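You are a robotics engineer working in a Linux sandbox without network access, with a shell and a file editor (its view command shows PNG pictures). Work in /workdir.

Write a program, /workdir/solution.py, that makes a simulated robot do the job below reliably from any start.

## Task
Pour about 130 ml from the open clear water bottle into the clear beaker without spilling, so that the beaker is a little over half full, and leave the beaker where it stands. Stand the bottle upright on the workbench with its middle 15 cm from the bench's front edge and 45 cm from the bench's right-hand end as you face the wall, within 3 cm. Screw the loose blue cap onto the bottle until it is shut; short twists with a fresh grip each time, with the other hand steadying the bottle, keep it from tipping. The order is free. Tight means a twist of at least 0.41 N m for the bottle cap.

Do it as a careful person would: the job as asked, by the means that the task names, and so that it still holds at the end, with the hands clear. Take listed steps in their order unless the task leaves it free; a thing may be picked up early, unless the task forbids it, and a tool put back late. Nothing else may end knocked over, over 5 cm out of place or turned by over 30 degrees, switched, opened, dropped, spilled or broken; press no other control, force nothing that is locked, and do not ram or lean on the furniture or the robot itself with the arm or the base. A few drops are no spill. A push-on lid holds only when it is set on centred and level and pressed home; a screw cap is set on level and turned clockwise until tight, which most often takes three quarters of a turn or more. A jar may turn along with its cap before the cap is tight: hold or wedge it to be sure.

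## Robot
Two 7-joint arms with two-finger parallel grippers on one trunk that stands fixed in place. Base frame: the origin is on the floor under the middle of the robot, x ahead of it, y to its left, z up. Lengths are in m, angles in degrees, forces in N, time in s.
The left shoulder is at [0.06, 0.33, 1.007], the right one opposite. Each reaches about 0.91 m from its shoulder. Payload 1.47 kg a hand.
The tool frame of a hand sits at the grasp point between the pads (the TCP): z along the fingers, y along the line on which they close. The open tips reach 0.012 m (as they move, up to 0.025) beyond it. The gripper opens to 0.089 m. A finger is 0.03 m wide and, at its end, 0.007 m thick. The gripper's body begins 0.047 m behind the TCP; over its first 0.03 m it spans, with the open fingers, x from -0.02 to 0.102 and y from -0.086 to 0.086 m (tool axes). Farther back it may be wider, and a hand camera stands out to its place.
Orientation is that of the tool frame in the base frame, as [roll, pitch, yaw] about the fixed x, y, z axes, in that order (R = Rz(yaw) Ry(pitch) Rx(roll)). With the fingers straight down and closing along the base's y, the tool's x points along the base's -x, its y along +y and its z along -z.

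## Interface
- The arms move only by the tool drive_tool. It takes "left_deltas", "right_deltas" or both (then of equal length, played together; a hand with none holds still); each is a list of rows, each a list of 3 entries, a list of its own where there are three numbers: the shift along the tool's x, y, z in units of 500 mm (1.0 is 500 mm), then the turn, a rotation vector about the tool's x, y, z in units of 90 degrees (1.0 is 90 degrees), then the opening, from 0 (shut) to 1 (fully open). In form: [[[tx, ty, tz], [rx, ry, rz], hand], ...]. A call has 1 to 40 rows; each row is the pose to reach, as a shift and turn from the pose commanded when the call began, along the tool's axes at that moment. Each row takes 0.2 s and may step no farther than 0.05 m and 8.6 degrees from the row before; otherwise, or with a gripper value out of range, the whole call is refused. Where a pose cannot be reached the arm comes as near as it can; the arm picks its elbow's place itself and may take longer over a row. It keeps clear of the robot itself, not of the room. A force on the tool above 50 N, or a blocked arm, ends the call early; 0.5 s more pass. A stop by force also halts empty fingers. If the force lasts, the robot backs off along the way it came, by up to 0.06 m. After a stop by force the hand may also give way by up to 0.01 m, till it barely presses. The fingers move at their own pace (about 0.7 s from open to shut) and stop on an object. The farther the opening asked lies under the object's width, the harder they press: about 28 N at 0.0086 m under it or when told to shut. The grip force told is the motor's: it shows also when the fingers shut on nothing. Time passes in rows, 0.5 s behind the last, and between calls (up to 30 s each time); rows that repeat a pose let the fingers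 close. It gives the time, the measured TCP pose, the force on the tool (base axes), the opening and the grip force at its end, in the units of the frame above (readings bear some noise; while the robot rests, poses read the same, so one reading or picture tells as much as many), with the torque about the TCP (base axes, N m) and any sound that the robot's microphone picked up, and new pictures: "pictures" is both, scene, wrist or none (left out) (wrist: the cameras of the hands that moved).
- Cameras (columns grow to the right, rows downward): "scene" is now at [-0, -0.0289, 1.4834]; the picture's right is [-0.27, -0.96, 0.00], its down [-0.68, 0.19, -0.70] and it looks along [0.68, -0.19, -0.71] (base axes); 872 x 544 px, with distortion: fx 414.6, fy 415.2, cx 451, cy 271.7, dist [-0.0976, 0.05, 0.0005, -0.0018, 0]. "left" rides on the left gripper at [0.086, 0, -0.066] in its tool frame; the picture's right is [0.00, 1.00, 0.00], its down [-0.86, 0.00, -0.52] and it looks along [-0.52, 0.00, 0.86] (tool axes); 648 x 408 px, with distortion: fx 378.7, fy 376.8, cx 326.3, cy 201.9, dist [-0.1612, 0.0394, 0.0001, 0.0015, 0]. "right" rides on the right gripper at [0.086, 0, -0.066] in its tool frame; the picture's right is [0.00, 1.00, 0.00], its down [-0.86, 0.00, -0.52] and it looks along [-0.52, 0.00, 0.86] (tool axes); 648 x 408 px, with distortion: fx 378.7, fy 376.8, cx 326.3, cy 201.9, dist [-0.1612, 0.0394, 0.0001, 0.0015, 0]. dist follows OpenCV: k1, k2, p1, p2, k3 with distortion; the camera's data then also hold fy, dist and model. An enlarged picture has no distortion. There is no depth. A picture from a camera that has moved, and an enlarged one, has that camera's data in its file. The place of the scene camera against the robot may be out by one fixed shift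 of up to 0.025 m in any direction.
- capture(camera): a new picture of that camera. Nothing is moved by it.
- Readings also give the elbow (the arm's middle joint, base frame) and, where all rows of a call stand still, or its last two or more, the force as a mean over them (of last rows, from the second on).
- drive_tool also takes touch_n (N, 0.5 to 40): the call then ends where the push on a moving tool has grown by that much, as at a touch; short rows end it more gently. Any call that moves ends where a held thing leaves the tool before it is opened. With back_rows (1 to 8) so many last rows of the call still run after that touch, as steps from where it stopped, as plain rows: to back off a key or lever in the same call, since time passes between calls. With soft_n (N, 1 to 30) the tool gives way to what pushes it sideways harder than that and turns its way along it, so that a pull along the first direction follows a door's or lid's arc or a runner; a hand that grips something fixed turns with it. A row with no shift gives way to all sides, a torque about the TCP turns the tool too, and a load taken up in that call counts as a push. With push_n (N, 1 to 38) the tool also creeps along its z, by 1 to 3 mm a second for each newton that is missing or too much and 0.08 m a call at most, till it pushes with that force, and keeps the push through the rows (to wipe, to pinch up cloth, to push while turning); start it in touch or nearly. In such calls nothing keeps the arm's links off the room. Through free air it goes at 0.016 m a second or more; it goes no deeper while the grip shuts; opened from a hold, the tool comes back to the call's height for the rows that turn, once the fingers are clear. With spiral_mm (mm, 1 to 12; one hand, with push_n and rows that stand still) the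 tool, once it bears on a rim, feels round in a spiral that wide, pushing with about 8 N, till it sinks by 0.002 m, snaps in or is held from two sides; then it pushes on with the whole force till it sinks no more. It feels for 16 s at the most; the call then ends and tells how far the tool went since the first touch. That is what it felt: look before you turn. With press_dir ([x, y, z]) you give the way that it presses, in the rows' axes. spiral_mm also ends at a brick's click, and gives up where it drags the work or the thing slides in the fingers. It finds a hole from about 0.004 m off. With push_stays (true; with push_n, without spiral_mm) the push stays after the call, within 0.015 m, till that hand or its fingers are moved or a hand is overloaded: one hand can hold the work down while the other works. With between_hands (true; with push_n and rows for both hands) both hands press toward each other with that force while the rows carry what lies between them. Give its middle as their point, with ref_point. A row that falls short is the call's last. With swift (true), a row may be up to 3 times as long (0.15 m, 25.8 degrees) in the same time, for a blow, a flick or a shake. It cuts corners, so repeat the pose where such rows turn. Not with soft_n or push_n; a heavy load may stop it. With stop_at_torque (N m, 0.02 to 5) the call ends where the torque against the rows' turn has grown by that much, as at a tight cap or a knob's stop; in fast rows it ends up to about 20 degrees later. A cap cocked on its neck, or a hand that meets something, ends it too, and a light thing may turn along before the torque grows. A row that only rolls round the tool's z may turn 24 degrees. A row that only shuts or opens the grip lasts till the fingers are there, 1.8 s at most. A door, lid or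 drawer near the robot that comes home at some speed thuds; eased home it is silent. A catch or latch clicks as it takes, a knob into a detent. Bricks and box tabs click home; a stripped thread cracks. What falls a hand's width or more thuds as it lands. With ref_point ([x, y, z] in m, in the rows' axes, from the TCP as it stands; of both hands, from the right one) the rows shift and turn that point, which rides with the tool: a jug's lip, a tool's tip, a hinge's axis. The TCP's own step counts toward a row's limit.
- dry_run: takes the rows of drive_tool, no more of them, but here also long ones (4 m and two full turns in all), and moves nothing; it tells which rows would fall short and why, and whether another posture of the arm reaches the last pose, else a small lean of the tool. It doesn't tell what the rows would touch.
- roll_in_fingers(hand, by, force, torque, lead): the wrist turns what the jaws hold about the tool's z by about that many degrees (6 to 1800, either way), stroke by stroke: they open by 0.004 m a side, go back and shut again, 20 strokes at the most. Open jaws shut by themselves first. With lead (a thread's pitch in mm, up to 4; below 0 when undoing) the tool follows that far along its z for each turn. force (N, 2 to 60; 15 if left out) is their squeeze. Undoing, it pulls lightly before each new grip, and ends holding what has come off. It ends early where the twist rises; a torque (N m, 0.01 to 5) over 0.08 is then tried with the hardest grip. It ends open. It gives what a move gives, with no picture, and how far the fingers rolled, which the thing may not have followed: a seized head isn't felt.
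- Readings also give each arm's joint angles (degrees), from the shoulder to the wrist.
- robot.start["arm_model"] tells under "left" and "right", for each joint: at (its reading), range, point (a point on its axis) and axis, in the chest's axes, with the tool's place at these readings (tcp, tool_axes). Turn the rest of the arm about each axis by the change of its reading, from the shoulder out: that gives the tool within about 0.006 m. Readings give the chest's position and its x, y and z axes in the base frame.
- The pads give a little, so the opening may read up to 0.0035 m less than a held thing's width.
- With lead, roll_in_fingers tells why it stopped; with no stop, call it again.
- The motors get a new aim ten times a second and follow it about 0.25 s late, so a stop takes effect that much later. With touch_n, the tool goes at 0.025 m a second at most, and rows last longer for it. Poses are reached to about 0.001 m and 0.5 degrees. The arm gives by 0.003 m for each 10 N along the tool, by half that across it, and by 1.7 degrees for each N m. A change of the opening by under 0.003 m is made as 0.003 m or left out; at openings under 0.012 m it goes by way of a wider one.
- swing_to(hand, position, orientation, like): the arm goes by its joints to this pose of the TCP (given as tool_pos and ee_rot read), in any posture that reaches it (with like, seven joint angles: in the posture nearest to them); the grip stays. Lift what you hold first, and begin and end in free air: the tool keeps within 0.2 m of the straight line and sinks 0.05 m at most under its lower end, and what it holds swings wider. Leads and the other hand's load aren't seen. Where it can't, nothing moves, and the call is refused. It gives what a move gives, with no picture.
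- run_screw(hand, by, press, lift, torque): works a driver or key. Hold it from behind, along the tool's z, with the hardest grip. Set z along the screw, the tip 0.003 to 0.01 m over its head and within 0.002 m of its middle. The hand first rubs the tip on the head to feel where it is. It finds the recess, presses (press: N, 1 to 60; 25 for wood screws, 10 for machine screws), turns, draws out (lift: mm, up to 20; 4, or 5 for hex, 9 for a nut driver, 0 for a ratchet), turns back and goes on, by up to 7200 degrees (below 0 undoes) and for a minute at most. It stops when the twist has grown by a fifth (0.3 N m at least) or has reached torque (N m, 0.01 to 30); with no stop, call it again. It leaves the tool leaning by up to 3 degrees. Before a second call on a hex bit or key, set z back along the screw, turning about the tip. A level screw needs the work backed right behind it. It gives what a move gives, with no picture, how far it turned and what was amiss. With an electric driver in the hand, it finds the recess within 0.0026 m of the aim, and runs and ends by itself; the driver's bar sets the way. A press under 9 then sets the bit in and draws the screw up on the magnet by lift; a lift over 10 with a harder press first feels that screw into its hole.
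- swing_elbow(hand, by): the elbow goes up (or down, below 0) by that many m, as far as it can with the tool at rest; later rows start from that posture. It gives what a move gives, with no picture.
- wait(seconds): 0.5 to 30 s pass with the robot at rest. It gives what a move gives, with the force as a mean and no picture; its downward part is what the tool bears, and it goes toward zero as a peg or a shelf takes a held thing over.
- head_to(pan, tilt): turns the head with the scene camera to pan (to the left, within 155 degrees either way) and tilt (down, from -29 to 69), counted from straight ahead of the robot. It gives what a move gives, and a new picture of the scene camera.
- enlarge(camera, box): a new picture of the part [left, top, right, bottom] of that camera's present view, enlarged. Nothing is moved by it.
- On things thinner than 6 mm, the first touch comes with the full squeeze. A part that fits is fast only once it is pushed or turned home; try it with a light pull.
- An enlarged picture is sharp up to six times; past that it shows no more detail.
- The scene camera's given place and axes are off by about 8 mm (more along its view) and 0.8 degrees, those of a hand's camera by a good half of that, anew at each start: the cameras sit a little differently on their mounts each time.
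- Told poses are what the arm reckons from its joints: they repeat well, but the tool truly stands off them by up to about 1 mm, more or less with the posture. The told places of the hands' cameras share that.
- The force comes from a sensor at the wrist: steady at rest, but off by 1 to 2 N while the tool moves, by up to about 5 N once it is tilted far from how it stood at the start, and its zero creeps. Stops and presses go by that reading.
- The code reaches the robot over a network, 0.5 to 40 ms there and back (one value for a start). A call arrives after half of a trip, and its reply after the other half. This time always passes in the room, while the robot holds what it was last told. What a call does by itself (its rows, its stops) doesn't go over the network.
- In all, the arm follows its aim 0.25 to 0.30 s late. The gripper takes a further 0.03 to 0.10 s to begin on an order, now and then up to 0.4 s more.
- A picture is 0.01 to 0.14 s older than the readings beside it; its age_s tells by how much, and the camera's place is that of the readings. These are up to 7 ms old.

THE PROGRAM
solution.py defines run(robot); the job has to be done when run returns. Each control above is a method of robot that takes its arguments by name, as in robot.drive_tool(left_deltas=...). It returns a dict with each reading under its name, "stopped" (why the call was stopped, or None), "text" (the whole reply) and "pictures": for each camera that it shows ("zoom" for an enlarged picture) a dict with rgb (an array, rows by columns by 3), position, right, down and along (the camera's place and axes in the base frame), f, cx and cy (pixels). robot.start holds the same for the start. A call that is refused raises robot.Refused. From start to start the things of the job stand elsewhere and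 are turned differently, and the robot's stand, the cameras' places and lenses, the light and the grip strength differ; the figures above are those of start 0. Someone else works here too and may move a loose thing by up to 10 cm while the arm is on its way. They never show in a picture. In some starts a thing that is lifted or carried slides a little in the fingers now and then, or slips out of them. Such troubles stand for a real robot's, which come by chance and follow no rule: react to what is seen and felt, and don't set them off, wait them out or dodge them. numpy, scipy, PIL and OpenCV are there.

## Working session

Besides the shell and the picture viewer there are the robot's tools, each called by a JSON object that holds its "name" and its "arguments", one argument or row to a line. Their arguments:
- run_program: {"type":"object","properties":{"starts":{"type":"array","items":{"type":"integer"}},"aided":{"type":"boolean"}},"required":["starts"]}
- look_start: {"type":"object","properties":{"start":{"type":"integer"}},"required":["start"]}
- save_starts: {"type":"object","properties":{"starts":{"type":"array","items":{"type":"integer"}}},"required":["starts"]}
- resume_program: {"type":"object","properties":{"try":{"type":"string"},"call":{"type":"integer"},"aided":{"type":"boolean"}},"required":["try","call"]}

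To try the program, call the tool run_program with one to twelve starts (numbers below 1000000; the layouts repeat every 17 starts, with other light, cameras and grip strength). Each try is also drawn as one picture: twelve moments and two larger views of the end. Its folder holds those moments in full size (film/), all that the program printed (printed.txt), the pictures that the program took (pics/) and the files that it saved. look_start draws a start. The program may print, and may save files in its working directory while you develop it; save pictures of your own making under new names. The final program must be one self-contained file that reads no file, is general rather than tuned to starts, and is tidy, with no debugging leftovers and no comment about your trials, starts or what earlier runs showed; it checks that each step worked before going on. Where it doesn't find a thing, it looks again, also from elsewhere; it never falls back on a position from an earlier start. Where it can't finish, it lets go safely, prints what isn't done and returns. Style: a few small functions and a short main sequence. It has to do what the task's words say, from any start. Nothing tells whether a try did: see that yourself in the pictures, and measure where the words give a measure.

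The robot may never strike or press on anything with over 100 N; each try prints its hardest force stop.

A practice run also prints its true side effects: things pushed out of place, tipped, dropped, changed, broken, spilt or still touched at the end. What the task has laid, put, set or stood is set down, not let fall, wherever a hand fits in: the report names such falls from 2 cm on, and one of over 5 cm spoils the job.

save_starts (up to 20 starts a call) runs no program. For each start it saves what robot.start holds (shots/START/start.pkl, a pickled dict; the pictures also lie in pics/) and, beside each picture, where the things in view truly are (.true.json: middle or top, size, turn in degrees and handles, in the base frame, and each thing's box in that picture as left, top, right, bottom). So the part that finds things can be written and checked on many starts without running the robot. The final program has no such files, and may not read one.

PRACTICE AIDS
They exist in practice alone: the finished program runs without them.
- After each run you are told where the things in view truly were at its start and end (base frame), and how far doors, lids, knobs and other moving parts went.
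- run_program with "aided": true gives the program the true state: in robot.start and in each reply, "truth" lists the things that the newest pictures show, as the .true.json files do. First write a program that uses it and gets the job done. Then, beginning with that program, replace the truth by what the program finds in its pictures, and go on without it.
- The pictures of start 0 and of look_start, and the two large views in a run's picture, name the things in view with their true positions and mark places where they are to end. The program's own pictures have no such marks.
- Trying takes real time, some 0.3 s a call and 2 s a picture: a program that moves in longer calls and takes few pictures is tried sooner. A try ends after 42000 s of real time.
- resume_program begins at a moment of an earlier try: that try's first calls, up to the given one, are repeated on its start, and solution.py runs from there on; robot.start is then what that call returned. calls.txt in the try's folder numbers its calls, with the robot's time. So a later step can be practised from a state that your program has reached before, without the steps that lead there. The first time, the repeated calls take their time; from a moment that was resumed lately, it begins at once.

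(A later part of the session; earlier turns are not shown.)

```bash
cd /workdir; cat solution.py | head -520
```

```text
"""Pour water from the bottle into the beaker, cap the bottle and stand it at its place.

The right hand holds the bottle from the side. The left hand watches the pour and handles the cap.
Lengths are in metres, angles in degrees, volumes in millilitres.
"""
import warnings
from contextlib import suppress

import cv2
import numpy as np
from scipy.ndimage import gaussian_filter1d, label, map_coordinates, maximum_filter
from scipy.optimize import least_squares
from scipy.spatial.transform import Rotation

warnings.filterwarnings("ignore", message="Gimbal lock")

# The job.
POUR_ML = 130.0
GOAL_FROM_FRONT, GOAL_FROM_END = 0.15, 0.45
TWIST = 0.58                    # N m
LEAST_TURN = 150                # a cap that is tight sooner than this sits askew

# The things, as (radius, height) of upright cylinders.
CAP = (0.017, 0.016)
RING = (0.017, 0.0016)          # the blue collar on the bottle's neck
CAPPED = (0.017, 0.0208)        # the collar and the shut cap over it
BEAKER = (0.0328, 0.085)
BEAKER_BORE, BEAKER_ZERO = 0.0304, 0.0092       # the inner radius, and the height at which its scale begins
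RING_HEIGHT = 0.1702
BOTTLE_HEIGHT = 0.188
BOTTLE_PROFILE = ([0.0, 0.008, 0.127, 0.166, 0.169, 0.188], [0.027, 0.033, 0.033, 0.015, 0.0135, 0.0135])
FIRST_TILT, DRY_TILT = 71.0, 90.0       # water begins to run somewhere between these
TILT_STEP, ML_PER_DEGREE = 1.4, 18.5    # the largest step of a pour, and what a degree more lets out
BENCH_HEIGHT, BENCH_THICKNESS = 0.85, 0.04

# The robot.
SHOULDER = {"left": np.array([0.06, 0.33, 1.007]), "right": np.array([0.06, -0.33, 1.007])}
CAMERA_PLACE = np.array([0.0862, 0.0, -0.0663])
CAMERA_AXES = np.array([[0.0, -0.8555, -0.5178], [1.0, 0.0, 0.0], [0.0, -0.5178, 0.8555]])
UP = np.array([0.0, 0.0, 1.0])
REST = {"left": np.array([0.42, 0.42, 1.20]), "right": np.array([0.48, -0.15, 1.14])}
POSTURE = {"left": [0, 10, 0, 90, 0, 80, 100], "right": [30, 10, 5, 135, -150, 55, 150]}
TURNING_YAW = -255              # the left hand's yaw while it turns the cap over

# Heights of the tool over a thing's foot.
HIGH_GRIP, LOW_GRIP, CAP_GRIP = 0.112, 0.075, 0.026
SLID_GRIP = 0.145               # the farthest that the bottle can slide and still be held
OVER_BEAKER = SLID_GRIP + BEAKER[1] + 0.01


class Failed(Exception):
    """A step that could not be done."""


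class OutOfReach(Failed):
    """A hand came only near the pose that it was sent to."""


# ---------------------------------------------------------------- geometry

def turn(vector):
    return Rotation.from_rotvec(vector, degrees=True).as_matrix()


def unit(vector):
    return vector / np.linalg.norm(vector, axis=-1, keepdims=True)


def heading(yaw):
    return np.stack([np.cos(np.radians(yaw)), np.sin(np.radians(yaw)), np.zeros_like(yaw)], -1)


def bearing(origin, point):
    return np.degrees(np.arctan2(point[1] - origin[1], point[0] - origin[0]))


def apart(a, b):
    return np.linalg.norm((np.asarray(a) - b)[..., :2], axis=-1)


def angle_between(axes, others):
    return np.degrees(Rotation.from_matrix(axes.T @ others).magnitude())


def sideways(yaw, tilt=0.0, pitch=0.0):
    """Fingers level along yaw, camera on top; tilt tips a held bottle to the left."""
    level = np.array([[0.0, 0.0, 1.0], [0.0, -1.0, 0.0], [1.0, 0.0, 0.0]])
    return turn(UP * yaw) @ turn([0, pitch, 0]) @ level @ turn(UP * -tilt)


def downward(yaw, lean=0.0):
    """Fingers down, camera looking along yaw; lean swings the fingers toward yaw."""
    return turn(UP * yaw) @ turn([0, -lean, 0]) @ np.diag([-1.0, 1.0, -1.0])


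# ---------------------------------------------------------------- pictures

class View:
    """A picture with its camera's place and axes (columns: right, down, along)."""

    def __init__(self, picture, place, axes):
        self.rgb = picture["rgb"].astype(np.float32)
        self.place, self.axes = place, axes
        self.focal = np.array([picture["f"], picture.get("fy", picture["f"])])
        self.centre = np.array([picture["cx"], picture["cy"]])
        self.dist = np.array(picture.get("dist", np.zeros(5)), float)
        self.size = np.array(self.rgb.shape[1::-1])

    def project(self, points):
        local = (np.asarray(points) - self.place) @ self.axes
        depth = np.maximum(local[..., 2], 1e-3)
        x, y = np.clip(local[..., 0] / depth, -3, 3), np.clip(local[..., 1] / depth, -3, 3)
        k1, k2, p1, p2, k3 = self.dist
        r2 = x * x + y * y
        gain = 1 + r2 * (k1 + r2 * (k2 + r2 * k3))
        bent = np.stack([x * gain + 2 * p1 * x * y + p2 * (r2 + 2 * x * x),
                         y * gain + 2 * p2 * x * y + p1 * (r2 + 2 * y * y)], -1)
        return self.centre + self.focal * bent

    def shows(self, pixels, margin=0):
        return np.all((pixels >= margin) & (pixels <= self.size - 1 - margin), axis=-1)

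    def scale(self, point):
        """Pixels per metre at a point."""
        return self.focal[0] / max((point - self.place) @ self.axes[:, 2], 0.02)

    def smooth(self, sigma=0.8):
        return cv2.GaussianBlur(self.rgb, (0, 0), sigma)

    def colours(self, points):
        """The logarithms of red, green and blue where the points appear."""
        pixels = self.project(points)
        return np.stack([sample(plane, pixels) for plane in cv2.split(np.log(self.smooth(1.5) + 8))], -1)

    def coolness(self):
        """Low on wood, higher on glass and water, whatever the light."""
        rgb = self.smooth() + 8
        return np.log(rgb[..., 2] / rgb[..., 0])

    def lightness(self):
        return np.log(self.smooth().mean(2) + 8)

    def blueness(self):
        rgb = self.smooth()
        return (rgb[..., 2] - np.maximum(rgb[..., 0], rgb[..., 1])) / (rgb[..., 2] + 25)

    def blue_excess(self):
        rgb = self.smooth()
        return (rgb[..., 2] - (rgb[..., 0] + rgb[..., 1]) / 2) / 255


def sample(image, pixels):
    return map_coordinates(image, [pixels[..., 1], pixels[..., 0]], order=1, mode="nearest")


def cylinder_outline(eye, foot, radius, height, frame=np.eye(3), count=24):
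    """Points on the outline of cylinders as seen from eye, and the same points moved outward."""
    local = (eye - foot) @ frame
    facing = np.arctan2(local[..., 1], local[..., 0])[..., None]
    half = np.arccos(np.clip(radius / np.hypot(local[..., 0], local[..., 1]), 0, 0.999))[..., None]
    steps = np.linspace(-0.96, 0.96, count)
    near, far = facing + half * steps, facing + np.pi + (np.pi - half) * steps
    above = local[..., 2:]
    arcs = [(np.where(above > 0, near, far), 0 * steps, -1),
            (np.where(above > height, far, near), 0 * steps + height, 1)]
    wall = np.linspace(0.08, 0.92, max(2, int(count * height / radius / 3))) * height
    arcs += [(facing + side * half + 0 * wall, wall, 0) for side in (-1, 1)]
    points, moved = [], []
    for angle, z, rise in arcs:
        radial = np.stack([np.cos(angle), np.sin(angle), 0 * angle], -1)
        point = radius * radial + z[:, None] * UP
        tangent = np.cross(UP, radial) if rise else UP + 0 * radial
        normal = unit(np.cross(tangent, point - local[..., None, :]))
        normal *= np.sign(np.sum(normal * (point - UP * height / 2), -1, keepdims=True))
        points.append(point)
        moved.append(point + 0.001 * normal)
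    return tuple(np.concatenate(p, -2) @ frame.T + foot[..., None, :] for p in (points, moved))


def fit_outline(view, image, outline, spread, reaches, contrast):
    """Pull a model's outline onto edges where the image falls outward by at least contrast.

    outline(change) gives the outline's points and the same points moved outward; spread is
    how large each part of the change may be. Returns the change and the share that matched.
    """
    change = np.zeros(len(spread))
    for reach in reaches:
        points, outer = (view.project(p) for p in outline(change))
        normals = unit(outer - points)
        steps = np.arange(-reach - 3, reach + 3.1, 0.5)
        profile = sample(image, points[:, None] + steps[:, None] * normals[:, None])
        fall = -gaussian_filter1d(profile, 2.0, axis=1, order=1) * 7
        best = 6 + np.argmax((fall * np.exp(-0.4 * (steps / reach) ** 2))[:, 6:-6], 1)
        before, peak, after = (fall[np.arange(len(best)), best + k] for k in (-1, 0, 1))
        nudge = np.clip(0.5 * (before - after) / np.minimum(before - 2 * peak + after, -1e-6), -1, 1)
        edges = points + (steps[best] + 0.5 * nudge)[:, None] * normals
        good = (peak > contrast) & view.shows(edges, 2)
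        if good.sum() < 8:
            return change, 0.0

        def misses(guess):
            return np.sum((view.project(outline(guess)[0]) - edges) * normals, 1)[good]

        def costs(scaled):
            miss = misses(scaled * spread)
            return np.append(miss / (1 + (miss / (0.25 * reach)) ** 2) ** 0.35, 0.7 * scaled)

        change = least_squares(costs, change / spread, max_nfev=12).x * spread
    return change, np.sum(np.abs(misses(change)) < 0.5 * reaches[-1]) / len(points)


def finger_outline(half_opening):
    """The open fingers' outline in the tool frame, and the same points moved outward."""
    edges = [((0.015, 0.0072, 0.009), (0.015, 0.0072, -0.002), (0, 1, 0)),
             ((0.015, 0.0083, -0.006), (0.015, 0.0083, -0.016), (0, 1, 0)),
             ((0.0145, 0.003, 0.0108), (0.0145, 0.006, 0.0108), (0, 0, 1)),
             ((0.009, 0.0, 0.0104), (-0.011, 0.0, 0.0104), (0, 0, 1)),
             ((-0.014, 0.0, 0.006), (-0.014, 0.0, -0.004), (-1, 0, 0))]
    points, outer = [], []
    for side in (-1, 1):
        for start, end, outward in edges:
            line = (np.linspace(start, end, 10) + [0, half_opening, 0]) * [1, side, 1]
            normal = np.cross(line[-1] - line[0], line - CAMERA_PLACE)
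            normal *= np.sign(normal @ (np.array(outward) * [1, side, 1]))[:, None]
            points.append(line)
            outer.append(line + 0.001 * unit(normal))
    return np.concatenate(points), np.concatenate(outer)


def fit_mount(picture, opening):
    """A hand camera's true place and axes in the tool frame, from where it sees the fingers."""
    view = View(picture, CAMERA_PLACE, CAMERA_AXES)
    dark = -np.sqrt(view.smooth().max(2))
    model = np.array(finger_outline(opening / 2))
    shifts = np.mgrid[-12:13, -12:13, -12:13].reshape(3, -1).T * 0.001
    points, outer = (view.project(p[::2] - shifts[:, None]) for p in model)
    across = 3 * unit(outer - points)
    fall = np.clip(sample(dark, points - across) - sample(dark, points + across), -1, 2.5)
    shift = shifts[np.argmax(fall.mean(1))]

    def outline(change):
        return (model - CAMERA_PLACE - shift - change[:3]) @ turn(change[3:]) + CAMERA_PLACE

    change, share = fit_outline(view, dark, outline, np.array([0.005] * 3 + [0.2] * 3), (5, 3, 2), 0.6)
    return CAMERA_PLACE + shift + change[:3], turn(change[3:]) @ CAMERA_AXES, share


# ---------------------------------------------------------------- finding things

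DISC = [(0, 0.015, 1), (0.021, 0.026, -1.5)]
HOOP = [(0, 0.010, -0.7), (0.0135, 0.0175, 1), (0.020, 0.026, -0.7)]


def grid(centre, half, step):
    """Level points about centre, out to half (one length, or one each for x and y)."""
    x, y = (np.arange(-h, h + step / 2, step) for h in np.broadcast_to(half, 2))
    return centre + np.stack(np.meshgrid(x, y, [0.0], indexing="ij"), -1)[:, :, 0]


def peaks(score, points, least, size, count=4):
    rows, cols = np.nonzero((score == maximum_filter(score, size)) & (score > least))
    order = np.argsort(-score[rows, cols])[:count]
    return points[rows[order], cols[order]]


def fit_cylinder(view, image, foot, shape, contrast, rise, frame=np.eye(3), reach=0.005):
    """Refine a cylinder's foot; rise is how unsure its height is. Also gives the share matched."""
    wide = max(4.0, reach * view.scale(foot))
    spread = np.array([0.01, 0.01, rise])
    change, share = fit_outline(
        view, image, lambda change: cylinder_outline(view.place, foot + change, *shape, frame),
        spread, (wide, max(3.0, wide / 2), max(3.0, wide / 4)), contrast)
    return foot + change, share


def blue_tops(view, centre, half, bands):
    """Likely middles of blue rounds at centre's height; bands (from, to, weight) say how blue they are."""
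    step = 0.001
    tops = grid(centre, np.add(half, 0.03), step)
    pixels = view.project(tops)
    blue = np.clip(sample(view.blueness(), pixels), 0, 0.35) * view.shows(pixels)
    radius = np.hypot(*np.mgrid[-26:27, -26:27]) * step
    masks = [((radius >= low) & (radius < high), weight) for low, high, weight in bands]
    score = cv2.filter2D(blue, -1, sum(mask * weight / mask.sum() for mask, weight in masks))
    return peaks(score, tops, 0.035, 25)


def find_bottle(view, centre, half, rise=0.002, capped=False):
    """The bottle's foot, from its blue collar or its cap."""
    shape, bands = (CAPPED, DISC) if capped else (RING, HOOP)
    for top in blue_tops(view, centre + UP * (RING_HEIGHT + shape[1]), half, bands):
        ring, share = fit_cylinder(view, view.blue_excess(), top - UP * shape[1], shape, 0.04, rise)
        if share > 0.55:
            return ring - UP * RING_HEIGHT
    return None


def fit_cap(view, blue, spot, axis, rise):
    """How well a cap with that axis fits at about spot, and the point under its middle."""
    height = CAP[1] / 2 if axis[2] else CAP[0]
    frame = np.eye(3) if axis[2] else np.column_stack([UP, np.cross(axis, UP), axis])
    middle = spot + (view.place - spot) * (height - CAP[1] / 2) / (view.place - spot)[2]
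    foot, share = fit_cylinder(view, blue, middle - axis * CAP[1] / 2, CAP, 0.04, rise, frame)
    middle = foot + axis * CAP[1] / 2
    outline = cylinder_outline(view.place, foot, *CAP, frame)[0]
    inside = middle + np.array([0.1, 0.45, 0.8])[:, None, None] * (outline - middle)
    return share * np.mean(sample(view.blueness(), view.project(inside)) > 0.15) ** 2, middle - UP * height, axis


def find_cap(view, centre, half, rise):
    """The point under the cap's middle, and its axis: up, down if it lies open side up, or level."""
    blue = view.blue_excess()
    for spot in blue_tops(view, centre + UP * CAP[1] / 2, half, DISC):
        fits = [fit_cap(view, blue, spot, UP, rise)]
        if 0.1 < fits[0][0] < 0.85:
            fits += [fit_cap(view, blue, spot, axis, rise) for axis in heading(np.arange(0.0, 180, 15))]
        share, foot, axis = max(fits, key=lambda fit: fit[0])
        if share > 0.6:
            circle = heading(bearing(view.place, foot) + np.linspace(-110, 110, 45))
            inner, rim = (view.colours(foot + UP * CAP[1] + radius * circle)[:, 2] for radius in (0.011, 0.0152))
            return foot, -UP if axis[2] and np.median(inner - rim) < -0.2 else axis
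    return None


def find_held(view, foot, frame, shape, slides):
    """The foot of a blue thing in the fingers, which may have slid from foot by one of slides."""
    blue = view.blue_excess()
    points, outer = cylinder_outline(view.place, foot + slides, *shape, frame, 12)
    within, beyond = (view.project(points + step * (outer - points)) for step in (-0.8, 0.8))
    score = (np.clip(sample(blue, within) - sample(blue, beyond), -0.1, 0.1) * view.shows(beyond)).mean(-1)
    foot, share = fit_cylinder(view, blue, foot + slides[score.argmax()], shape, 0.03, 0.01, frame, 0.0015)
    return foot if share > 0.25 else None


def beaker_match(view, cool, light, feet, count):
    """How well beakers at these feet match: a cool line for a rim, a cool inside, and dark walls."""
    def across(image, rise, shape, steps):
        points, outer = cylinder_outline(view.place, feet + UP * rise, *shape, count=count)
        pixels = [view.project(points + step * (outer - points)) for step in steps]
        return [sample(image, p) * view.shows(pixels[-1]) for p in pixels]

    within, on, beyond = across(cool, BEAKER[1], (BEAKER[0], 0.0001), (-2.2, 0, 2.2))
    rim = np.clip(on - 0.7 * np.maximum(within, beyond) - 0.3 * np.minimum(within, beyond), -0.03, 0.08)
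    mouth = np.clip(within - beyond, -0.03, 0.05)[..., count:2 * count]
    within, beyond = across(cool, 0.006, (0.029, 0.07), (-2.5, 2.5))
    inside = np.delete(np.clip(within - beyond, -0.04, 0.1), np.s_[count:2 * count], -1)
    within, on, beyond = across(light, 0.01, (BEAKER_BORE, 0.065), (-4.5, 0, 4.5))
    walls = np.clip(np.minimum(within, beyond) - on, -0.04, 0.08)[..., 2 * count:]
    return rim.mean(-1) + 0.4 * mouth.mean(-1) + 0.6 * inside.mean(-1) + 0.4 * walls.mean(-1)


def find_beaker(view, centre, half, bottle=None, least=0.078):
    """The beaker's foot: glass is less warm in colour than what lies behind it."""
    images = view.coolness(), view.lightness()
    feet = grid(centre, half, 0.003)
    score = beaker_match(view, *(cv2.GaussianBlur(i, (0, 0), 0.0007 * view.scale(centre)) for i in images), feet, 10)
    if bottle is not None:
        body = view.project(bottle + np.linspace(0.02, 0.16, 15)[:, None] * UP)
        gap = np.linalg.norm(view.project(feet + UP * 0.04)[:, :, None] - body, axis=-1).min(-1)
        score[gap < 0.025 * view.scale(bottle)] = 0
    best, found = least, None
    for foot in peaks(score, feet, 0.03, 9, 3):
        for reach, step in ((0.018, 0.001), (0.0015, 0.0003)):
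            near = grid(foot, reach, step).reshape(-1, 3)
            match = beaker_match(view, *images, near, 24)
            foot = near[match.argmax()]
        if match.max() > best:
            best, found = match.max(), foot
    return found


def beaker_stands(view, foot):
    match = beaker_match(view, view.coolness(), view.lightness(), foot, 24)
    return match > 0.045


def fit_edge(points, axis):
    """The straight run among boundary points that lies across an axis, as (offset, slope)."""
    across, along = points[:, axis], points[:, 1 - axis]
    best = np.zeros(len(points), bool)
    for slope in np.linspace(-0.25, 0.25, 51):
        offsets = across - slope * along
        close = np.abs(offsets[:, None] - offsets) < 0.004
        if len(points) and close.sum(1).max() > best.sum():
            best = close[close.sum(1).argmax()]
    return np.polyfit(along[best], across[best], 1)[::-1] if best.sum() >= 30 else None


def find_corner(view, centre, half):
    """The bench top's front right corner and the front edge's direction to the left."""
    points = grid(centre, half, 0.003)
    pixels = view.project(points)
    seen = view.shows(pixels, 3)
    cool = cv2.GaussianBlur(sample(view.coolness(), pixels), (0, 0), 1.0)
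    if seen.sum() < 1000:
        return None
    wood, grey = np.percentile(cool[seen], [8, 85])
    warm = seen & (cool < (wood + grey) / 2)
    light = sample(view.smooth()[..., 0], pixels)
    parts, count = label(warm & (light > 0.3 * np.percentile(light[warm], 75)))
    if grey - wood < 0.3 or not count:
        return None
    bench = parts == np.argmax(np.bincount(parts.ravel())[1:]) + 1
    lines = []
    for axis in (0, 1):
        mask, visible, places = (np.swapaxes(a, 0, axis) for a in (bench, seen, points))
        first, run = mask.argmax(0), np.arange(mask.shape[1])
        rim = places[first, run][(first > 0) & visible[first - 1, run]]
        if len(rim) and view.place[axis] < np.median(rim[:, axis]):
            rim += (rim - view.place) * BENCH_THICKNESS / (view.place[2] - centre[2])
        lines.append(fit_edge(rim, axis))
    if lines[0] is None or lines[1] is None:
        return None
    (front, skew), (end, lean) = lines
    x, y = np.linalg.solve([[1, -skew], [-lean, 1]], [front, end])
    return np.array([x, y, centre[2]]), unit(np.array([skew, 1.0, 0.0]))


def read_beaker(before, now, foot, least):
    """Millilitres in the beaker, if a surface shows above least that was not there before.

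    The surface's near edge is a dark line, and beyond its far edge the picture has not changed.
    """
    amounts = np.arange(max(least, 2.0), 185.0, 0.5)
    middles = foot + (BEAKER_ZERO + amounts * 1e-6 / (np.pi * BEAKER_BORE ** 2))[:, None, None] * UP
    arc = (BEAKER_BORE + 0.0007) * heading(bearing(now.place, foot) + np.linspace(-60, 60, 41))
    beside = np.outer([-0.041, -0.038, 0.038, 0.041], np.cross(unit(arc[20]), UP)) + middles[::10]
    steps = np.array([-0.001, 0.001])[:, None, None, None] * UP
    near, far, light = ([view.colours(points) for view in (before, now)]
                        for points in (middles - arc + steps, middles + arc + 1.5 * steps, beside))
    old_line, line = (np.median((below - above).mean(-1), -1) for below, above in near)
    exposure = np.median(light[1] - light[0], (0, 1))
    below, above = np.median(np.linalg.norm(far[1] - far[0] - exposure, axis=-1), -1).clip(0, 0.2)
    edges = gaussian_filter1d([np.minimum(line, 0.15) - old_line.clip(0, 0.15), below - above], 3)
    close = np.abs(amounts - amounts[maximum_filter(edges, (1, 25)).sum(0).argmax()]) < 12
    found, strengths = amounts[close][edges[:, close].argmax(1)], edges[:, close].max(1).clip(0)
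    return np.average(found, weights=strengths) if strengths.sum() > 0.1 else None


# ---------------------------------------------------------------- the robot

class Rig:
    """The robot's calls in base-frame terms, with its latest readings."""

    def __init__(self, robot):
        self.robot = robot
        self.troubles = (Failed, ValueError, robot.Refused)
        self.now = dict(robot.start)
        self.lenses = dict(robot.start["pictures"])
        self.opening = {hand: 1.0 for hand in SHOULDER}
        self.mount = {hand: (CAMERA_PLACE, CAMERA_AXES) for hand in SHOULDER}
        self.head_error = np.zeros(3)

    def call(self, name, **arguments):
        reply = getattr(self.robot, name)(**arguments)
        self.now.update(reply)
        return reply

    def pose(self, hand):
        angles = Rotation.from_euler("xyz", self.now[hand + "_ee_rot"], degrees=True)
        return np.array(self.now[hand + "_tool_pos"]), angles.as_matrix()

    def width(self, hand):
        return self.now[hand + "_grip_width"]

    def rows(self, hand, poses):
        place, axes = self.pose(hand)
        return {hand + "_deltas": [[(axes.T @ (p - place) / 0.5).tolist(),
                                    (Rotation.from_matrix(axes.T @ a).as_rotvec(degrees=True) / 90).tolist(),
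                                    float(self.opening[hand])] for p, a in poses]}

    def reaches(self, hand, *poses):
        return "fall short" not in self.robot.dry_run(**self.rows(hand, poses))["text"]

    def drive(self, hand, poses, **options):
        """Play one row for each pose; returns why it stopped, if it did."""
        return self.call("drive_tool", **self.rows(hand, poses), **options)["stopped"]

    def is_near(self, hand, pose, distance, angle):
        place, axes = self.pose(hand)
        return np.linalg.norm(place - pose[0]) < distance and angle_between(axes, pose[1]) < angle

    def follow(self, hand, poses):
        """Play the poses, and make sure that the hand comes along."""
        for first in range(0, len(poses), 40):
            rows = poses[first:first + 40]
            stopped = self.drive(hand, rows)
            if not (stopped or self.is_near(hand, rows[-1], 0.005, 3)) and self.is_near(hand, rows[-1], 0.04, 7):
                stopped = self.drive(hand, rows[-1:] * 3)
            if stopped:
                raise Failed(f"the {hand} hand was {stopped}")
            if not self.is_near(hand, rows[-1], 0.005, 3):
                raise OutOfReach(f"the {hand} hand did not reach its pose")

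    def move(self, hand, place, axes=None, speed=0.16):
        """A straight, eased move at no more than speed (m/s), with a moment to settle at its end."""
        start, start_axes = self.pose(hand)
        spin = Rotation.from_matrix(start_axes.T @ (start_axes if axes is None else axes)).as_rotvec(degrees=True)
        seconds = max(np.linalg.norm(place - start) / speed, np.linalg.norm(spin) / 35)
        shares = [*eased(seconds), 1.0, 1.0]
        self.follow(hand, [(start + s * (place - start), start_axes @ turn(s * spin)) for s in shares])

    def shift(self, hand, by, speed=0.16):
        self.move(hand, self.pose(hand)[0] + by, speed=speed)

    def lower(self, hand, lowest, force):
        """Go down until something bears the hand; False if nothing does before that height."""
        place, axes = self.pose(hand)
        for _ in range(3):
            start = self.pose(hand)[0][2]
            heights = np.linspace(start, lowest, int(np.clip((start - lowest) / 0.003, 3, 40)))[1:]
            if not self.drive(hand, [(np.append(place[:2], z), axes) for z in heights], touch_n=force):
                return False
            if start - self.pose(hand)[0][2] < 0.002:
                break
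        return True

    def grip(self, hand, opening):
        self.opening[hand] = opening
        self.drive(hand, [self.pose(hand)] * 2)
```

{"name": "run_program", "arguments": {
  "starts": [1719,3964,5906,7845,9988,12064,14514,16623,20432,25487,34063,51022]
}}

```text
start 1719: the program ran to its end; ended at 207 s after 131 calls; force stops 0; side effects: none; picture: runs/024_start1719/film.png
truly, at the start (base frame, m): water bottle middle [0.682, 0.008, 0.944], turned 44.0 degrees; beaker middle [0.647, -0.109, 0.893], turned -79.0 degrees; workbench middle [0.95, 0.65, 0.425], turned -90.0 degrees
truly, at the end (base frame, m): water bottle middle [0.697, 0.112, 0.944], turned 68.0 degrees; beaker middle [0.647, -0.109, 0.893], turned -79.0 degrees; workbench middle [0.95, 0.65, 0.425], turned -90.0 degrees; bottle cap middle [0.697, 0.112, 1.034], turned -43.0 degrees
truly, parts that move: solder spool turns from 0 (shut) to 360 (open) degrees: -0 at the start, -0 to -0 on the way, -0 at the end; temperature dial turns from -100 (shut) to 100 (open) degrees: 0 at the start, 0 to 0 on the way, 0 at the end; left bay's plus spring slides from 0 (shut) to 2 (open) mm: -0 at the start, -0 to -0 on the way, -0 at the end; right bay's plus spring slides from 0 (shut) to 2 (open) mm: -0 at the start, -0 to -0 on the way, -0 at the end; servo tester switch turns from -12 (shut) to 12 (open) degrees: -12 at the start, -12 to -12 on the way, -12 at the end; servo tester dial turns from -90 (shut) to 90 (open) degrees: 0 at the start, 0 to 0 on the way, 0 at the end; station switch turns from -12 (shut) to 12 (open) degrees: -12 at the start, -12 to -12 on the way, -12 at the end
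Done: about 130 ml poured, the cap tight and the bottle at its place.

start 3964: the program ran to its end; ended at 318 s after 189 calls; force stops 0; side effects: none; picture: runs/024_start3964/film.png
truly, at the start (base frame, m): water bottle middle [0.612, -0.022, 0.944], turned -17.0 degrees; beaker middle [0.608, -0.163, 0.893], turned -117.0 degrees; workbench middle [0.95, 0.6, 0.425], turned -90.0 degrees
truly, at the end (base frame, m): water bottle middle [0.711, 0.061, 0.944], turned -9.0 degrees; beaker middle [0.608, -0.163, 0.893], turned -117.0 degrees; workbench middle [0.95, 0.6, 0.425], turned -90.0 degrees; bottle cap middle [0.711, 0.061, 1.034], turned -46.0 degrees
truly, parts that move: solder spool turns from 0 (shut) to 360 (open) degrees: -0 at the start, -0 to -0 on the way, -0 at the end; servo tester switch turns from -12 (shut) to 12 (open) degrees: -12 at the start, -12 to -12 on the way, -12 at the end; left bay's plus spring slides from 0 (shut) to 2 (open) mm: -0 at the start, -0 to -0 on the way, -0 at the end; right bay's plus spring slides from 0 (shut) to 2 (open) mm: -0 at the start, -0 to -0 on the way, -0 at the end; servo tester dial turns from -90 (shut) to 90 (open) degrees: 0 at the start, 0 to 0 on the way, 0 at the end; station switch turns from -12 (shut) to 12 (open) degrees: -12 at the start, -12 to -12 on the way, -12 at the end; temperature dial turns from -100 (shut) to 100 (open) degrees: 0 at the start, 0 to 0 on the way, 0 at the end
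Done: about 130 ml poured, the cap tight and the bottle at its place.

start 5906: the program ran to its end; ended at 209 s after 131 calls; force stops 0; side effects: none; picture: runs/024_start5906/film.png
truly, at the start (base frame, m): water bottle middle [0.769, 0.007, 0.944], turned 25.0 degrees; beaker middle [0.7, -0.11, 0.893], turned 121.0 degrees; workbench middle [1.0, 0.7, 0.425], turned -90.0 degrees
truly, at the end (base frame, m): water bottle middle [0.747, 0.165, 0.944], turned 49.0 degrees; beaker middle [0.7, -0.11, 0.893], turned 121.0 degrees; workbench middle [1.0, 0.7, 0.425], turned -90.0 degrees; bottle cap middle [0.747, 0.165, 1.034], turned -38.0 degrees
truly, parts that move: solder spool turns from 0 (shut) to 360 (open) degrees: -0 at the start, -0 to -0 on the way, -0 at the end; temperature dial turns from -100 (shut) to 100 (open) degrees: 0 at the start, 0 to 0 on the way, 0 at the end; left bay's plus spring slides from 0 (shut) to 2 (open) mm: -0 at the start, -0 to -0 on the way, -0 at the end; right bay's plus spring slides from 0 (shut) to 2 (open) mm: -0 at the start, -0 to -0 on the way, -0 at the end; servo tester switch turns from -12 (shut) to 12 (open) degrees: -12 at the start, -12 to -12 on the way, -12 at the end; servo tester dial turns from -90 (shut) to 90 (open) degrees: 0 at the start, 0 to 0 on the way, 0 at the end; encoder knob turns from 0 (shut) to 360 (open) degrees: 0 at the start, 0 to 0 on the way, 0 at the end
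Done: about 131 ml poured, the cap tight and the bottle at its place.

start 7845: the program ran to its end; ended at 243 s after 142 calls; force stops 0; side effects: none; picture: runs/024_start7845/film.png
truly, at the start (base frame, m): water bottle middle [0.711, 0.081, 0.944], turned -55.0 degrees; beaker middle [0.597, 0.008, 0.893], turned -131.0 degrees; workbench middle [0.95, 0.7, 0.425], turned -90.0 degrees
truly, at the end (base frame, m): water bottle middle [0.7, 0.166, 0.944], turned -32.0 degrees; beaker middle [0.597, 0.008, 0.893], turned -131.0 degrees; workbench middle [0.95, 0.7, 0.425], turned -90.0 degrees; bottle cap middle [0.7, 0.166, 1.034], turned -47.0 degrees
truly, parts that move: solder spool turns from 0 (shut) to 360 (open) degrees: -0 at the start, -0 to -0 on the way, -0 at the end; temperature dial turns from -100 (shut) to 100 (open) degrees: 0 at the start, 0 to 0 on the way, 0 at the end; station switch turns from -12 (shut) to 12 (open) degrees: -12 at the start, -12 to -12 on the way, -12 at the end; servo tester switch turns from -12 (shut) to 12 (open) degrees: -12 at the start, -12 to -12 on the way, -12 at the end; servo tester dial turns from -90 (shut) to 90 (open) degrees: 0 at the start, 0 to 0 on the way, 0 at the end; encoder knob turns from 0 (shut) to 360 (open) degrees: 0 at the start, 0 to 0 on the way, 0 at the end
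Done: about 128 ml poured, the cap tight and the bottle at its place.

start 9988: the program ran to its end; ended at 225 s after 140 calls; force stops 0; side effects: none; picture: runs/024_start9988/film.png
truly, at the start (base frame, m): water bottle middle [0.548, 0.002, 0.944], turned -19.0 degrees; beaker middle [0.669, -0.281, 0.893], turned 56.0 degrees; workbench middle [0.9, 0.65, 0.425], turned -90.0 degrees
truly, at the end (base frame, m): water bottle middle [0.65, 0.108, 0.944], turned -4.0 degrees; beaker middle [0.669, -0.281, 0.893], turned 56.0 degrees; workbench middle [0.9, 0.65, 0.425], turned -90.0 degrees; bottle cap middle [0.65, 0.108, 1.034], turned -41.0 degrees
truly, parts that move: solder spool turns from 0 (shut) to 360 (open) degrees: -0 at the start, -0 to -0 on the way, -0 at the end; left bay's plus spring slides from 0 (shut) to 2 (open) mm: -0 at the start, -0 to -0 on the way, -0 at the end; right bay's plus spring slides from 0 (shut) to 2 (open) mm: -0 at the start, -0 to -0 on the way, -0 at the end; servo tester switch turns from -12 (shut) to 12 (open) degrees: -12 at the start, -12 to -12 on the way, -12 at the end; servo tester dial turns from -90 (shut) to 90 (open) degrees: 0 at the start, 0 to 0 on the way, 0 at the end; station switch turns from -12 (shut) to 12 (open) degrees: -12 at the start, -12 to -12 on the way, -12 at the end; temperature dial turns from -100 (shut) to 100 (open) degrees: 0 at the start, 0 to 0 on the way, 0 at the end
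Done: about 135 ml poured, the cap tight and the bottle at its place.

start 12064: the program ran to its end; ended at 205 s after 132 calls; force stops 0; side effects: none; picture: runs/024_start12064/film.png
truly, at the start (base frame, m): water bottle middle [0.648, -0.049, 0.944], turned 20.0 degrees; beaker middle [0.762, -0.151, 0.893], turned 26.0 degrees; workbench middle [0.95, 0.65, 0.425], turned -90.0 degrees
truly, at the end (base frame, m): water bottle middle [0.698, 0.113, 0.944], turned 25.0 degrees; beaker middle [0.762, -0.151, 0.893], turned 26.0 degrees; workbench middle [0.95, 0.65, 0.425], turned -90.0 degrees; bottle cap middle [0.698, 0.113, 1.034], turned -44.0 degrees
truly, parts that move: solder spool turns from 0 (shut) to 360 (open) degrees: -0 at the start, -0 to -0 on the way, -0 at the end; temperature dial turns from -100 (shut) to 100 (open) degrees: 0 at the start, 0 to 0 on the way, 0 at the end; right bay's plus spring slides from 0 (shut) to 2 (open) mm: -0 at the start, -0 to -0 on the way, -0 at the end; left bay's plus spring slides from 0 (shut) to 2 (open) mm: -0 at the start, -0 to -0 on the way, -0 at the end; servo tester switch turns from -12 (shut) to 12 (open) degrees: -12 at the start, -12 to -12 on the way, -12 at the end; servo tester dial turns from -90 (shut) to 90 (open) degrees: 0 at the start, 0 to 0 on the way, 0 at the end; station switch turns from -12 (shut) to 12 (open) degrees: -12 at the start, -12 to -12 on the way, -12 at the end
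Done: about 129 ml poured, the cap tight and the bottle at its place.

start 14514: the program ran to its end; ended at 209 s after 132 calls; force stops 0; side effects: none; picture: runs/024_start14514/film.png
truly, at the start (base frame, m): water bottle middle [0.613, -0.03, 0.944], turned 162.0 degrees; beaker middle [0.75, -0.158, 0.893], turned -4.0 degrees; workbench middle [0.95, 0.65, 0.425], turned -90.0 degrees
truly, at the end (base frame, m): water bottle middle [0.703, 0.109, 0.944], turned 174.0 degrees; beaker middle [0.75, -0.158, 0.893], turned -4.0 degrees; workbench middle [0.95, 0.65, 0.425], turned -90.0 degrees; bottle cap middle [0.703, 0.109, 1.034], turned -41.0 degrees
truly, parts that move: solder spool turns from 0 (shut) to 360 (open) degrees: -0 at the start, -0 to -0 on the way, -0 at the end; temperature dial turns from -100 (shut) to 100 (open) degrees: 0 at the start, 0 to 0 on the way, 0 at the end; left bay's plus spring slides from 0 (shut) to 2 (open) mm: -0 at the start, -0 to -0 on the way, -0 at the end; right bay's plus spring slides from 0 (shut) to 2 (open) mm: -0 at the start, -0 to -0 on the way, -0 at the end; servo tester switch turns from -12 (shut) to 12 (open) degrees: -12 at the start, -12 to -12 on the way, -12 at the end; servo tester dial turns from -90 (shut) to 90 (open) degrees: 0 at the start, 0 to 0 on the way, 0 at the end; encoder knob turns from 0 (shut) to 360 (open) degrees: 0 at the start, 0 to 0 on the way, 0 at the end; station switch turns from -12 (shut) to 12 (open) degrees: -12 at the start, -12 to -12 on the way, -12 at the end
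Done: about 130 ml poured, the cap tight and the bottle at its place.

start 16623: the program ran to its end; ended at 245 s after 147 calls; force stops 0; side effects: none; picture: runs/024_start16623/film.png
truly, at the start (base frame, m): water bottle middle [0.612, 0.031, 0.944], turned -126.0 degrees; beaker middle [0.583, -0.072, 0.893], turned 24.0 degrees; workbench middle [0.9, 0.7, 0.425], turned -90.0 degrees
truly, at the end (base frame, m): water bottle middle [0.647, 0.163, 0.944], turned -118.0 degrees; beaker middle [0.583, -0.072, 0.893], turned 24.0 degrees; workbench middle [0.9, 0.7, 0.425], turned -90.0 degrees; bottle cap middle [0.647, 0.163, 1.034], turned -43.0 degrees
truly, parts that move: solder spool turns from 0 (shut) to 360 (open) degrees: -0 at the start, -0 to -0 on the way, -0 at the end; left bay's plus spring slides from 0 (shut) to 2 (open) mm: -0 at the start, -0 to -0 on the way, -0 at the end; right bay's plus spring slides from 0 (shut) to 2 (open) mm: -0 at the start, -0 to -0 on the way, -0 at the end; servo tester switch turns from -12 (shut) to 12 (open) degrees: -12 at the start, -12 to -12 on the way, -12 at the end; servo tester dial turns from -90 (shut) to 90 (open) degrees: 0 at the start, 0 to 0 on the way, 0 at the end; encoder knob turns from 0 (shut) to 360 (open) degrees: 0 at the start, 0 to 0 on the way, 0 at the end; station switch turns from -12 (shut) to 12 (open) degrees: -12 at the start, -12 to -12 on the way, -12 at the end; temperature dial turns from -100 (shut) to 100 (open) degrees: 0 at the start, 0 to 0 on the way, 0 at the end
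Done: about 134 ml poured, the cap tight and the bottle at its place.

start 20432: the program ran to its end; ended at 458 s after 238 calls; force stops 0; side effects: water bottle tipped; spilled 156 ml or g; something was spilt; picture: runs/024_start20432/film.png
truly, at the start (base frame, m): water bottle middle [0.728, 0.005, 0.944], turned 170.0 degrees; beaker middle [0.633, -0.193, 0.893], turned 178.0 degrees; workbench middle [0.95, 0.65, 0.425], turned -90.0 degrees
truly, at the end (base frame, m): water bottle middle [0.702, 0.29, 0.883], turned 130.0 degrees; beaker middle [0.633, -0.193, 0.893], turned 178.0 degrees; workbench middle [0.95, 0.65, 0.425], turned -90.0 degrees
truly, parts that move: solder spool turns from 0 (shut) to 360 (open) degrees: -0 at the start, -0 to -0 on the way, -0 at the end; temperature dial turns from -100 (shut) to 100 (open) degrees: 0 at the start, 0 to 0 on the way, 0 at the end; right bay's plus spring slides from 0 (shut) to 2 (open) mm: -0 at the start, -0 to -0 on the way, -0 at the end; servo tester switch turns from -12 (shut) to 12 (open) degrees: -12 at the start, -12 to -12 on the way, -12 at the end
Stopped, as the bottle was not found. Not done: pouring the water, capping the bottle, standing the bottle at its place.

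start 25487: the program ran to its end; ended at 213 s after 137 calls; force stops 0; side effects: none; picture: runs/024_start25487/film.png
truly, at the start (base frame, m): water bottle middle [0.637, 0.009, 0.944], turned 95.0 degrees; beaker middle [0.827, -0.184, 0.893], turned -106.0 degrees; workbench middle [1.0, 0.7, 0.425], turned -90.0 degrees
truly, at the end (base frame, m): water bottle middle [0.752, 0.163, 0.944], turned 103.0 degrees; beaker middle [0.827, -0.184, 0.893], turned -106.0 degrees; workbench middle [1.0, 0.7, 0.425], turned -90.0 degrees; bottle cap middle [0.752, 0.163, 1.034], turned -37.0 degrees
truly, parts that move: solder spool turns from 0 (shut) to 360 (open) degrees: -0 at the start, -0 to -0 on the way, -0 at the end; right bay's plus spring slides from 0 (shut) to 2 (open) mm: -0 at the start, -0 to -0 on the way, -0 at the end; left bay's plus spring slides from 0 (shut) to 2 (open) mm: -0 at the start, -0 to -0 on the way, -0 at the end; servo tester switch turns from -12 (shut) to 12 (open) degrees: -12 at the start, -12 to -12 on the way, -12 at the end; servo tester dial turns from -90 (shut) to 90 (open) degrees: 0 at the start, 0 to 0 on the way, 0 at the end; encoder knob turns from 0 (shut) to 360 (open) degrees: 0 at the start, 0 to 0 on the way, 0 at the end; station switch turns from -12 (shut) to 12 (open) degrees: -12 at the start, -12 to -12 on the way, -12 at the end; temperature dial turns from -100 (shut) to 100 (open) degrees: 0 at the start, 0 to 0 on the way, 0 at the end
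Done: about 129 ml poured, the cap tight and the bottle at its place.

start 34063: the program ran to its end; ended at 211 s after 135 calls; force stops 0; side effects: none; picture: runs/024_start34063/film.png
truly, at the start (base frame, m): water bottle middle [0.592, -0.069, 0.944], turned 151.0 degrees; beaker middle [0.603, -0.229, 0.893], turned -138.0 degrees; workbench middle [0.95, 0.6, 0.425], turned -90.0 degrees
truly, at the end (base frame, m): water bottle middle [0.699, 0.061, 0.944], turned 142.0 degrees; beaker middle [0.603, -0.229, 0.893], turned -138.0 degrees; workbench middle [0.95, 0.6, 0.425], turned -90.0 degrees; bottle cap middle [0.699, 0.061, 1.034], turned -43.0 degrees
truly, parts that move: solder spool turns from 0 (shut) to 360 (open) degrees: -0 at the start, -0 to -0 on the way, -0 at the end; servo tester switch turns from -12 (shut) to 12 (open) degrees: -12 at the start, -12 to -12 on the way, -12 at the end; servo tester dial turns from -90 (shut) to 90 (open) degrees: 0 at the start, 0 to 0 on the way, 0 at the end; encoder knob turns from 0 (shut) to 360 (open) degrees: 0 at the start, 0 to 0 on the way, 0 at the end; station switch turns from -12 (shut) to 12 (open) degrees: -12 at the start, -12 to -12 on the way, -12 at the end; temperature dial turns from -100 (shut) to 100 (open) degrees: 0 at the start, 0 to 0 on the way, 0 at the end
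Done: about 130 ml poured, the cap tight and the bottle at its place.

start 51022: the program ran to its end; ended at 293 s after 165 calls; force stops 0; side effects: none; picture: runs/024_start51022/film.png
truly, at the start (base frame, m): water bottle middle [0.676, -0.047, 0.944], turned 179.0 degrees; beaker middle [0.679, -0.143, 0.893], turned -105.0 degrees; workbench middle [0.9, 0.65, 0.425], turned -90.0 degrees
truly, at the end (base frame, m): water bottle middle [0.638, 0.111, 0.944], turned 177.0 degrees; beaker middle [0.679, -0.143, 0.893], turned -105.0 degrees; workbench middle [0.9, 0.65, 0.425], turned -90.0 degrees; bottle cap middle [0.638, 0.111, 1.034], turned -45.0 degrees
truly, parts that move: solder spool turns from 0 (shut) to 360 (open) degrees: -0 at the start, -0 to -0 on the way, -0 at the end; left bay's plus spring slides from 0 (shut) to 2 (open) mm: -0 at the start, -0 to -0 on the way, -0 at the end; right bay's plus spring slides from 0 (shut) to 2 (open) mm: -0 at the start, -0 to -0 on the way, -0 at the end; temperature dial turns from -100 (shut) to 100 (open) degrees: 0 at the start, 0 to 0 on the way, 0 at the end; servo tester switch turns from -12 (shut) to 12 (open) degrees: -12 at the start, -12 to -12 on the way, -12 at the end; station switch turns from -12 (shut) to 12 (open) degrees: -12 at the start, -12 to -12 on the way, -12 at the end
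Done: about 128 ml poured, the cap tight and the bottle at its place.
```

```bash
cd /workdir; ls runs/024_start20432 runs/024_start20432/film; ls runs/024_start20432/pics | grep png | tr '\n' ' '; cat runs/024_start20432/printed.txt; cut -c1-220 runs/024_start20432/calls.txt | head -130
```

```text
runs/024_start20432:
calls.txt
film
film.png
pics
printed.txt
solution.py

runs/024_start20432/film:
00_0s.png
01_17s.png
02_43s.png
03_67s.png
04_90s.png
05_120s.png
06_160s.png
07_204s.png
08_259s.png
09_309s.png
10_388s.png
11_458s.png
000_left.png 000_right.png 000_scene.png 004_left.png 005_right.png 006_scene.png 007_scene.png 008_zoom.png 009_zoom.png 010_zoom.png 013_right.png 014_right.png 018_right.png 022_right.png 032_zoom.png 033_right.png 052_right.png 056_right.png 066_zoom.png 067_right.png 089_right.png 091_zoom.png 092_zoom.png 094_zoom.png 098_right.png 100_zoom.png 101_zoom.png 104_zoom.png 105_left.png 107_zoom.png 108_zoom.png 116_right.png 119_zoom.png 120_zoom.png 122_zoom.png 126_right.png 128_zoom.png 129_zoom.png 131_zoom.png 135_right.png 137_zoom.png 138_zoom.png 140_zoom.png 144_right.png 146_zoom.png 147_zoom.png 149_zoom.png 153_right.png 155_zoom.png 156_zoom.png 158_zoom.png 166_right.png 168_zoom.png 169_zoom.png 171_zoom.png 175_right.png 177_zoom.png 178_zoom.png 180_zoom.png 184_right.png 186_zoom.png 187_zoom.png 189_zoom.png 192_right.png 195_zoom.png 196_zoom.png 198_zoom.png 201_right.png 203_zoom.png 204_zoom.png 207_zoom.png 214_right.png 216_zoom.png 217_zoom.png 220_zoom.png 223_right.png 225_zoom.png 226_zoom.png 228_zoom.png 232_right.png 234_zoom.png 235_zoom.png 237_zoom.png 240_right.png 242_zoom.png 243_zoom.png 246_zoom.png 249_right.png 251_zoom.png 252_zoom.png 254_zoom.png 262_right.png 264_zoom.png 265_zoom.png 267_zoom.png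 268_left.png 270_zoom.png 271_zoom.png Stopped, as the bottle was not found. Not done: pouring the water, capping the bottle, standing the bottle at its place.
1 5.7 s swing_to
2 9.9 s drive_tool
3 9.9 s capture
4 10.2 s capture
5 11.6 s head_to
6 11.6 s capture
7 11.7 s enlarge
8 11.8 s enlarge
9 13.2 s enlarge
10 17.0 s drive_tool
11 17.0 s capture
12 17.3 s capture
13 22.8 s swing_to
14 25.7 s drive_tool
15 25.8 s capture
16 26.3 s dry_run
17 28.2 s drive_tool
18 28.3 s capture
19 31.0 s drive_tool
20 32.4 s drive_tool
21 37.1 s drive_tool
22 42.7 s drive_tool
23 42.7 s dry_run
24 48.9 s drive_tool
25 48.9 s enlarge
26 49.4 s capture
27 50.5 s drive_tool
28 56.6 s drive_tool
29 58.2 s wait
30 59.5 s drive_tool
31 67.1 s drive_tool
32 69.5 s drive_tool
33 72.3 s drive_tool
34 73.4 s drive_tool
35 74.8 s drive_tool
36 77.3 s drive_tool
37 78.9 s drive_tool
38 83.1 s drive_tool
39 87.0 s drive_tool
40 87.0 s capture
41 87.5 s dry_run
42 89.7 s drive_tool
43 89.7 s capture
44 92.6 s drive_tool
45 94.0 s drive_tool
46 98.8 s drive_tool
47 106.3 s drive_tool
48 106.4 s dry_run
49 112.5 s drive_tool
50 112.5 s enlarge
51 113.0 s capture
52 114.1 s drive_tool
53 120.3 s drive_tool
54 121.8 s wait
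55 123.2 s drive_tool
56 130.7 s drive_tool
57 132.7 s drive_tool
58 134.1 s drive_tool
59 141.3 s drive_tool
60 142.2 s drive_tool
61 143.6 s drive_tool
62 145.1 s wait
63 146.7 s drive_tool
64 149.2 s drive_tool
65 151.6 s drive_tool
66 155.8 s drive_tool
67 159.7 s drive_tool
68 159.8 s capture
69 164.1 s drive_tool
70 164.1 s enlarge
71 164.4 s enlarge
72 168.0 s drive_tool
73 168.1 s enlarge
74 171.4 s drive_tool
75 175.0 s drive_tool
76 175.0 s capture
77 178.9 s drive_tool
78 179.0 s enlarge
79 179.2 s enlarge
80 182.9 s drive_tool
81 182.9 s enlarge
82 183.2 s capture
83 187.9 s drive_tool
84 187.9 s enlarge
85 188.0 s enlarge
86 190.9 s drive_tool
87 191.9 s drive_tool
88 193.2 s drive_tool
89 194.7 s wait
90 196.1 s drive_tool
91 199.7 s drive_tool
92 199.7 s capture
93 203.6 s drive_tool
94 203.6 s enlarge
95 203.9 s enlarge
96 207.4 s drive_tool
97 207.4 s enlarge
98 210.8 s drive_tool
99 214.3 s drive_tool
100 214.3 s capture
101 218.3 s drive_tool
102 218.4 s enlarge
103 218.6 s enlarge
104 222.2 s drive_tool
105 222.2 s enlarge
106 225.6 s drive_tool
107 229.2 s drive_tool
108 229.2 s capture
109 233.2 s drive_tool
110 233.2 s enlarge
111 233.5 s enlarge
112 237.2 s drive_tool
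113 237.2 s enlarge
114 240.6 s drive_tool
115 244.2 s drive_tool
116 244.2 s capture
117 248.1 s drive_tool
118 248.1 s enlarge
119 248.4 s enlarge
120 252.0 s drive_tool
121 252.0 s enlarge
122 255.4 s drive_tool
123 258.9 s drive_tool
124 258.9 s capture
125 262.8 s drive_tool
126 262.8 s enlarge
127 263.1 s enlarge
128 266.8 s drive_tool
129 266.8 s enlarge
130 270.2 s drive_tool
```

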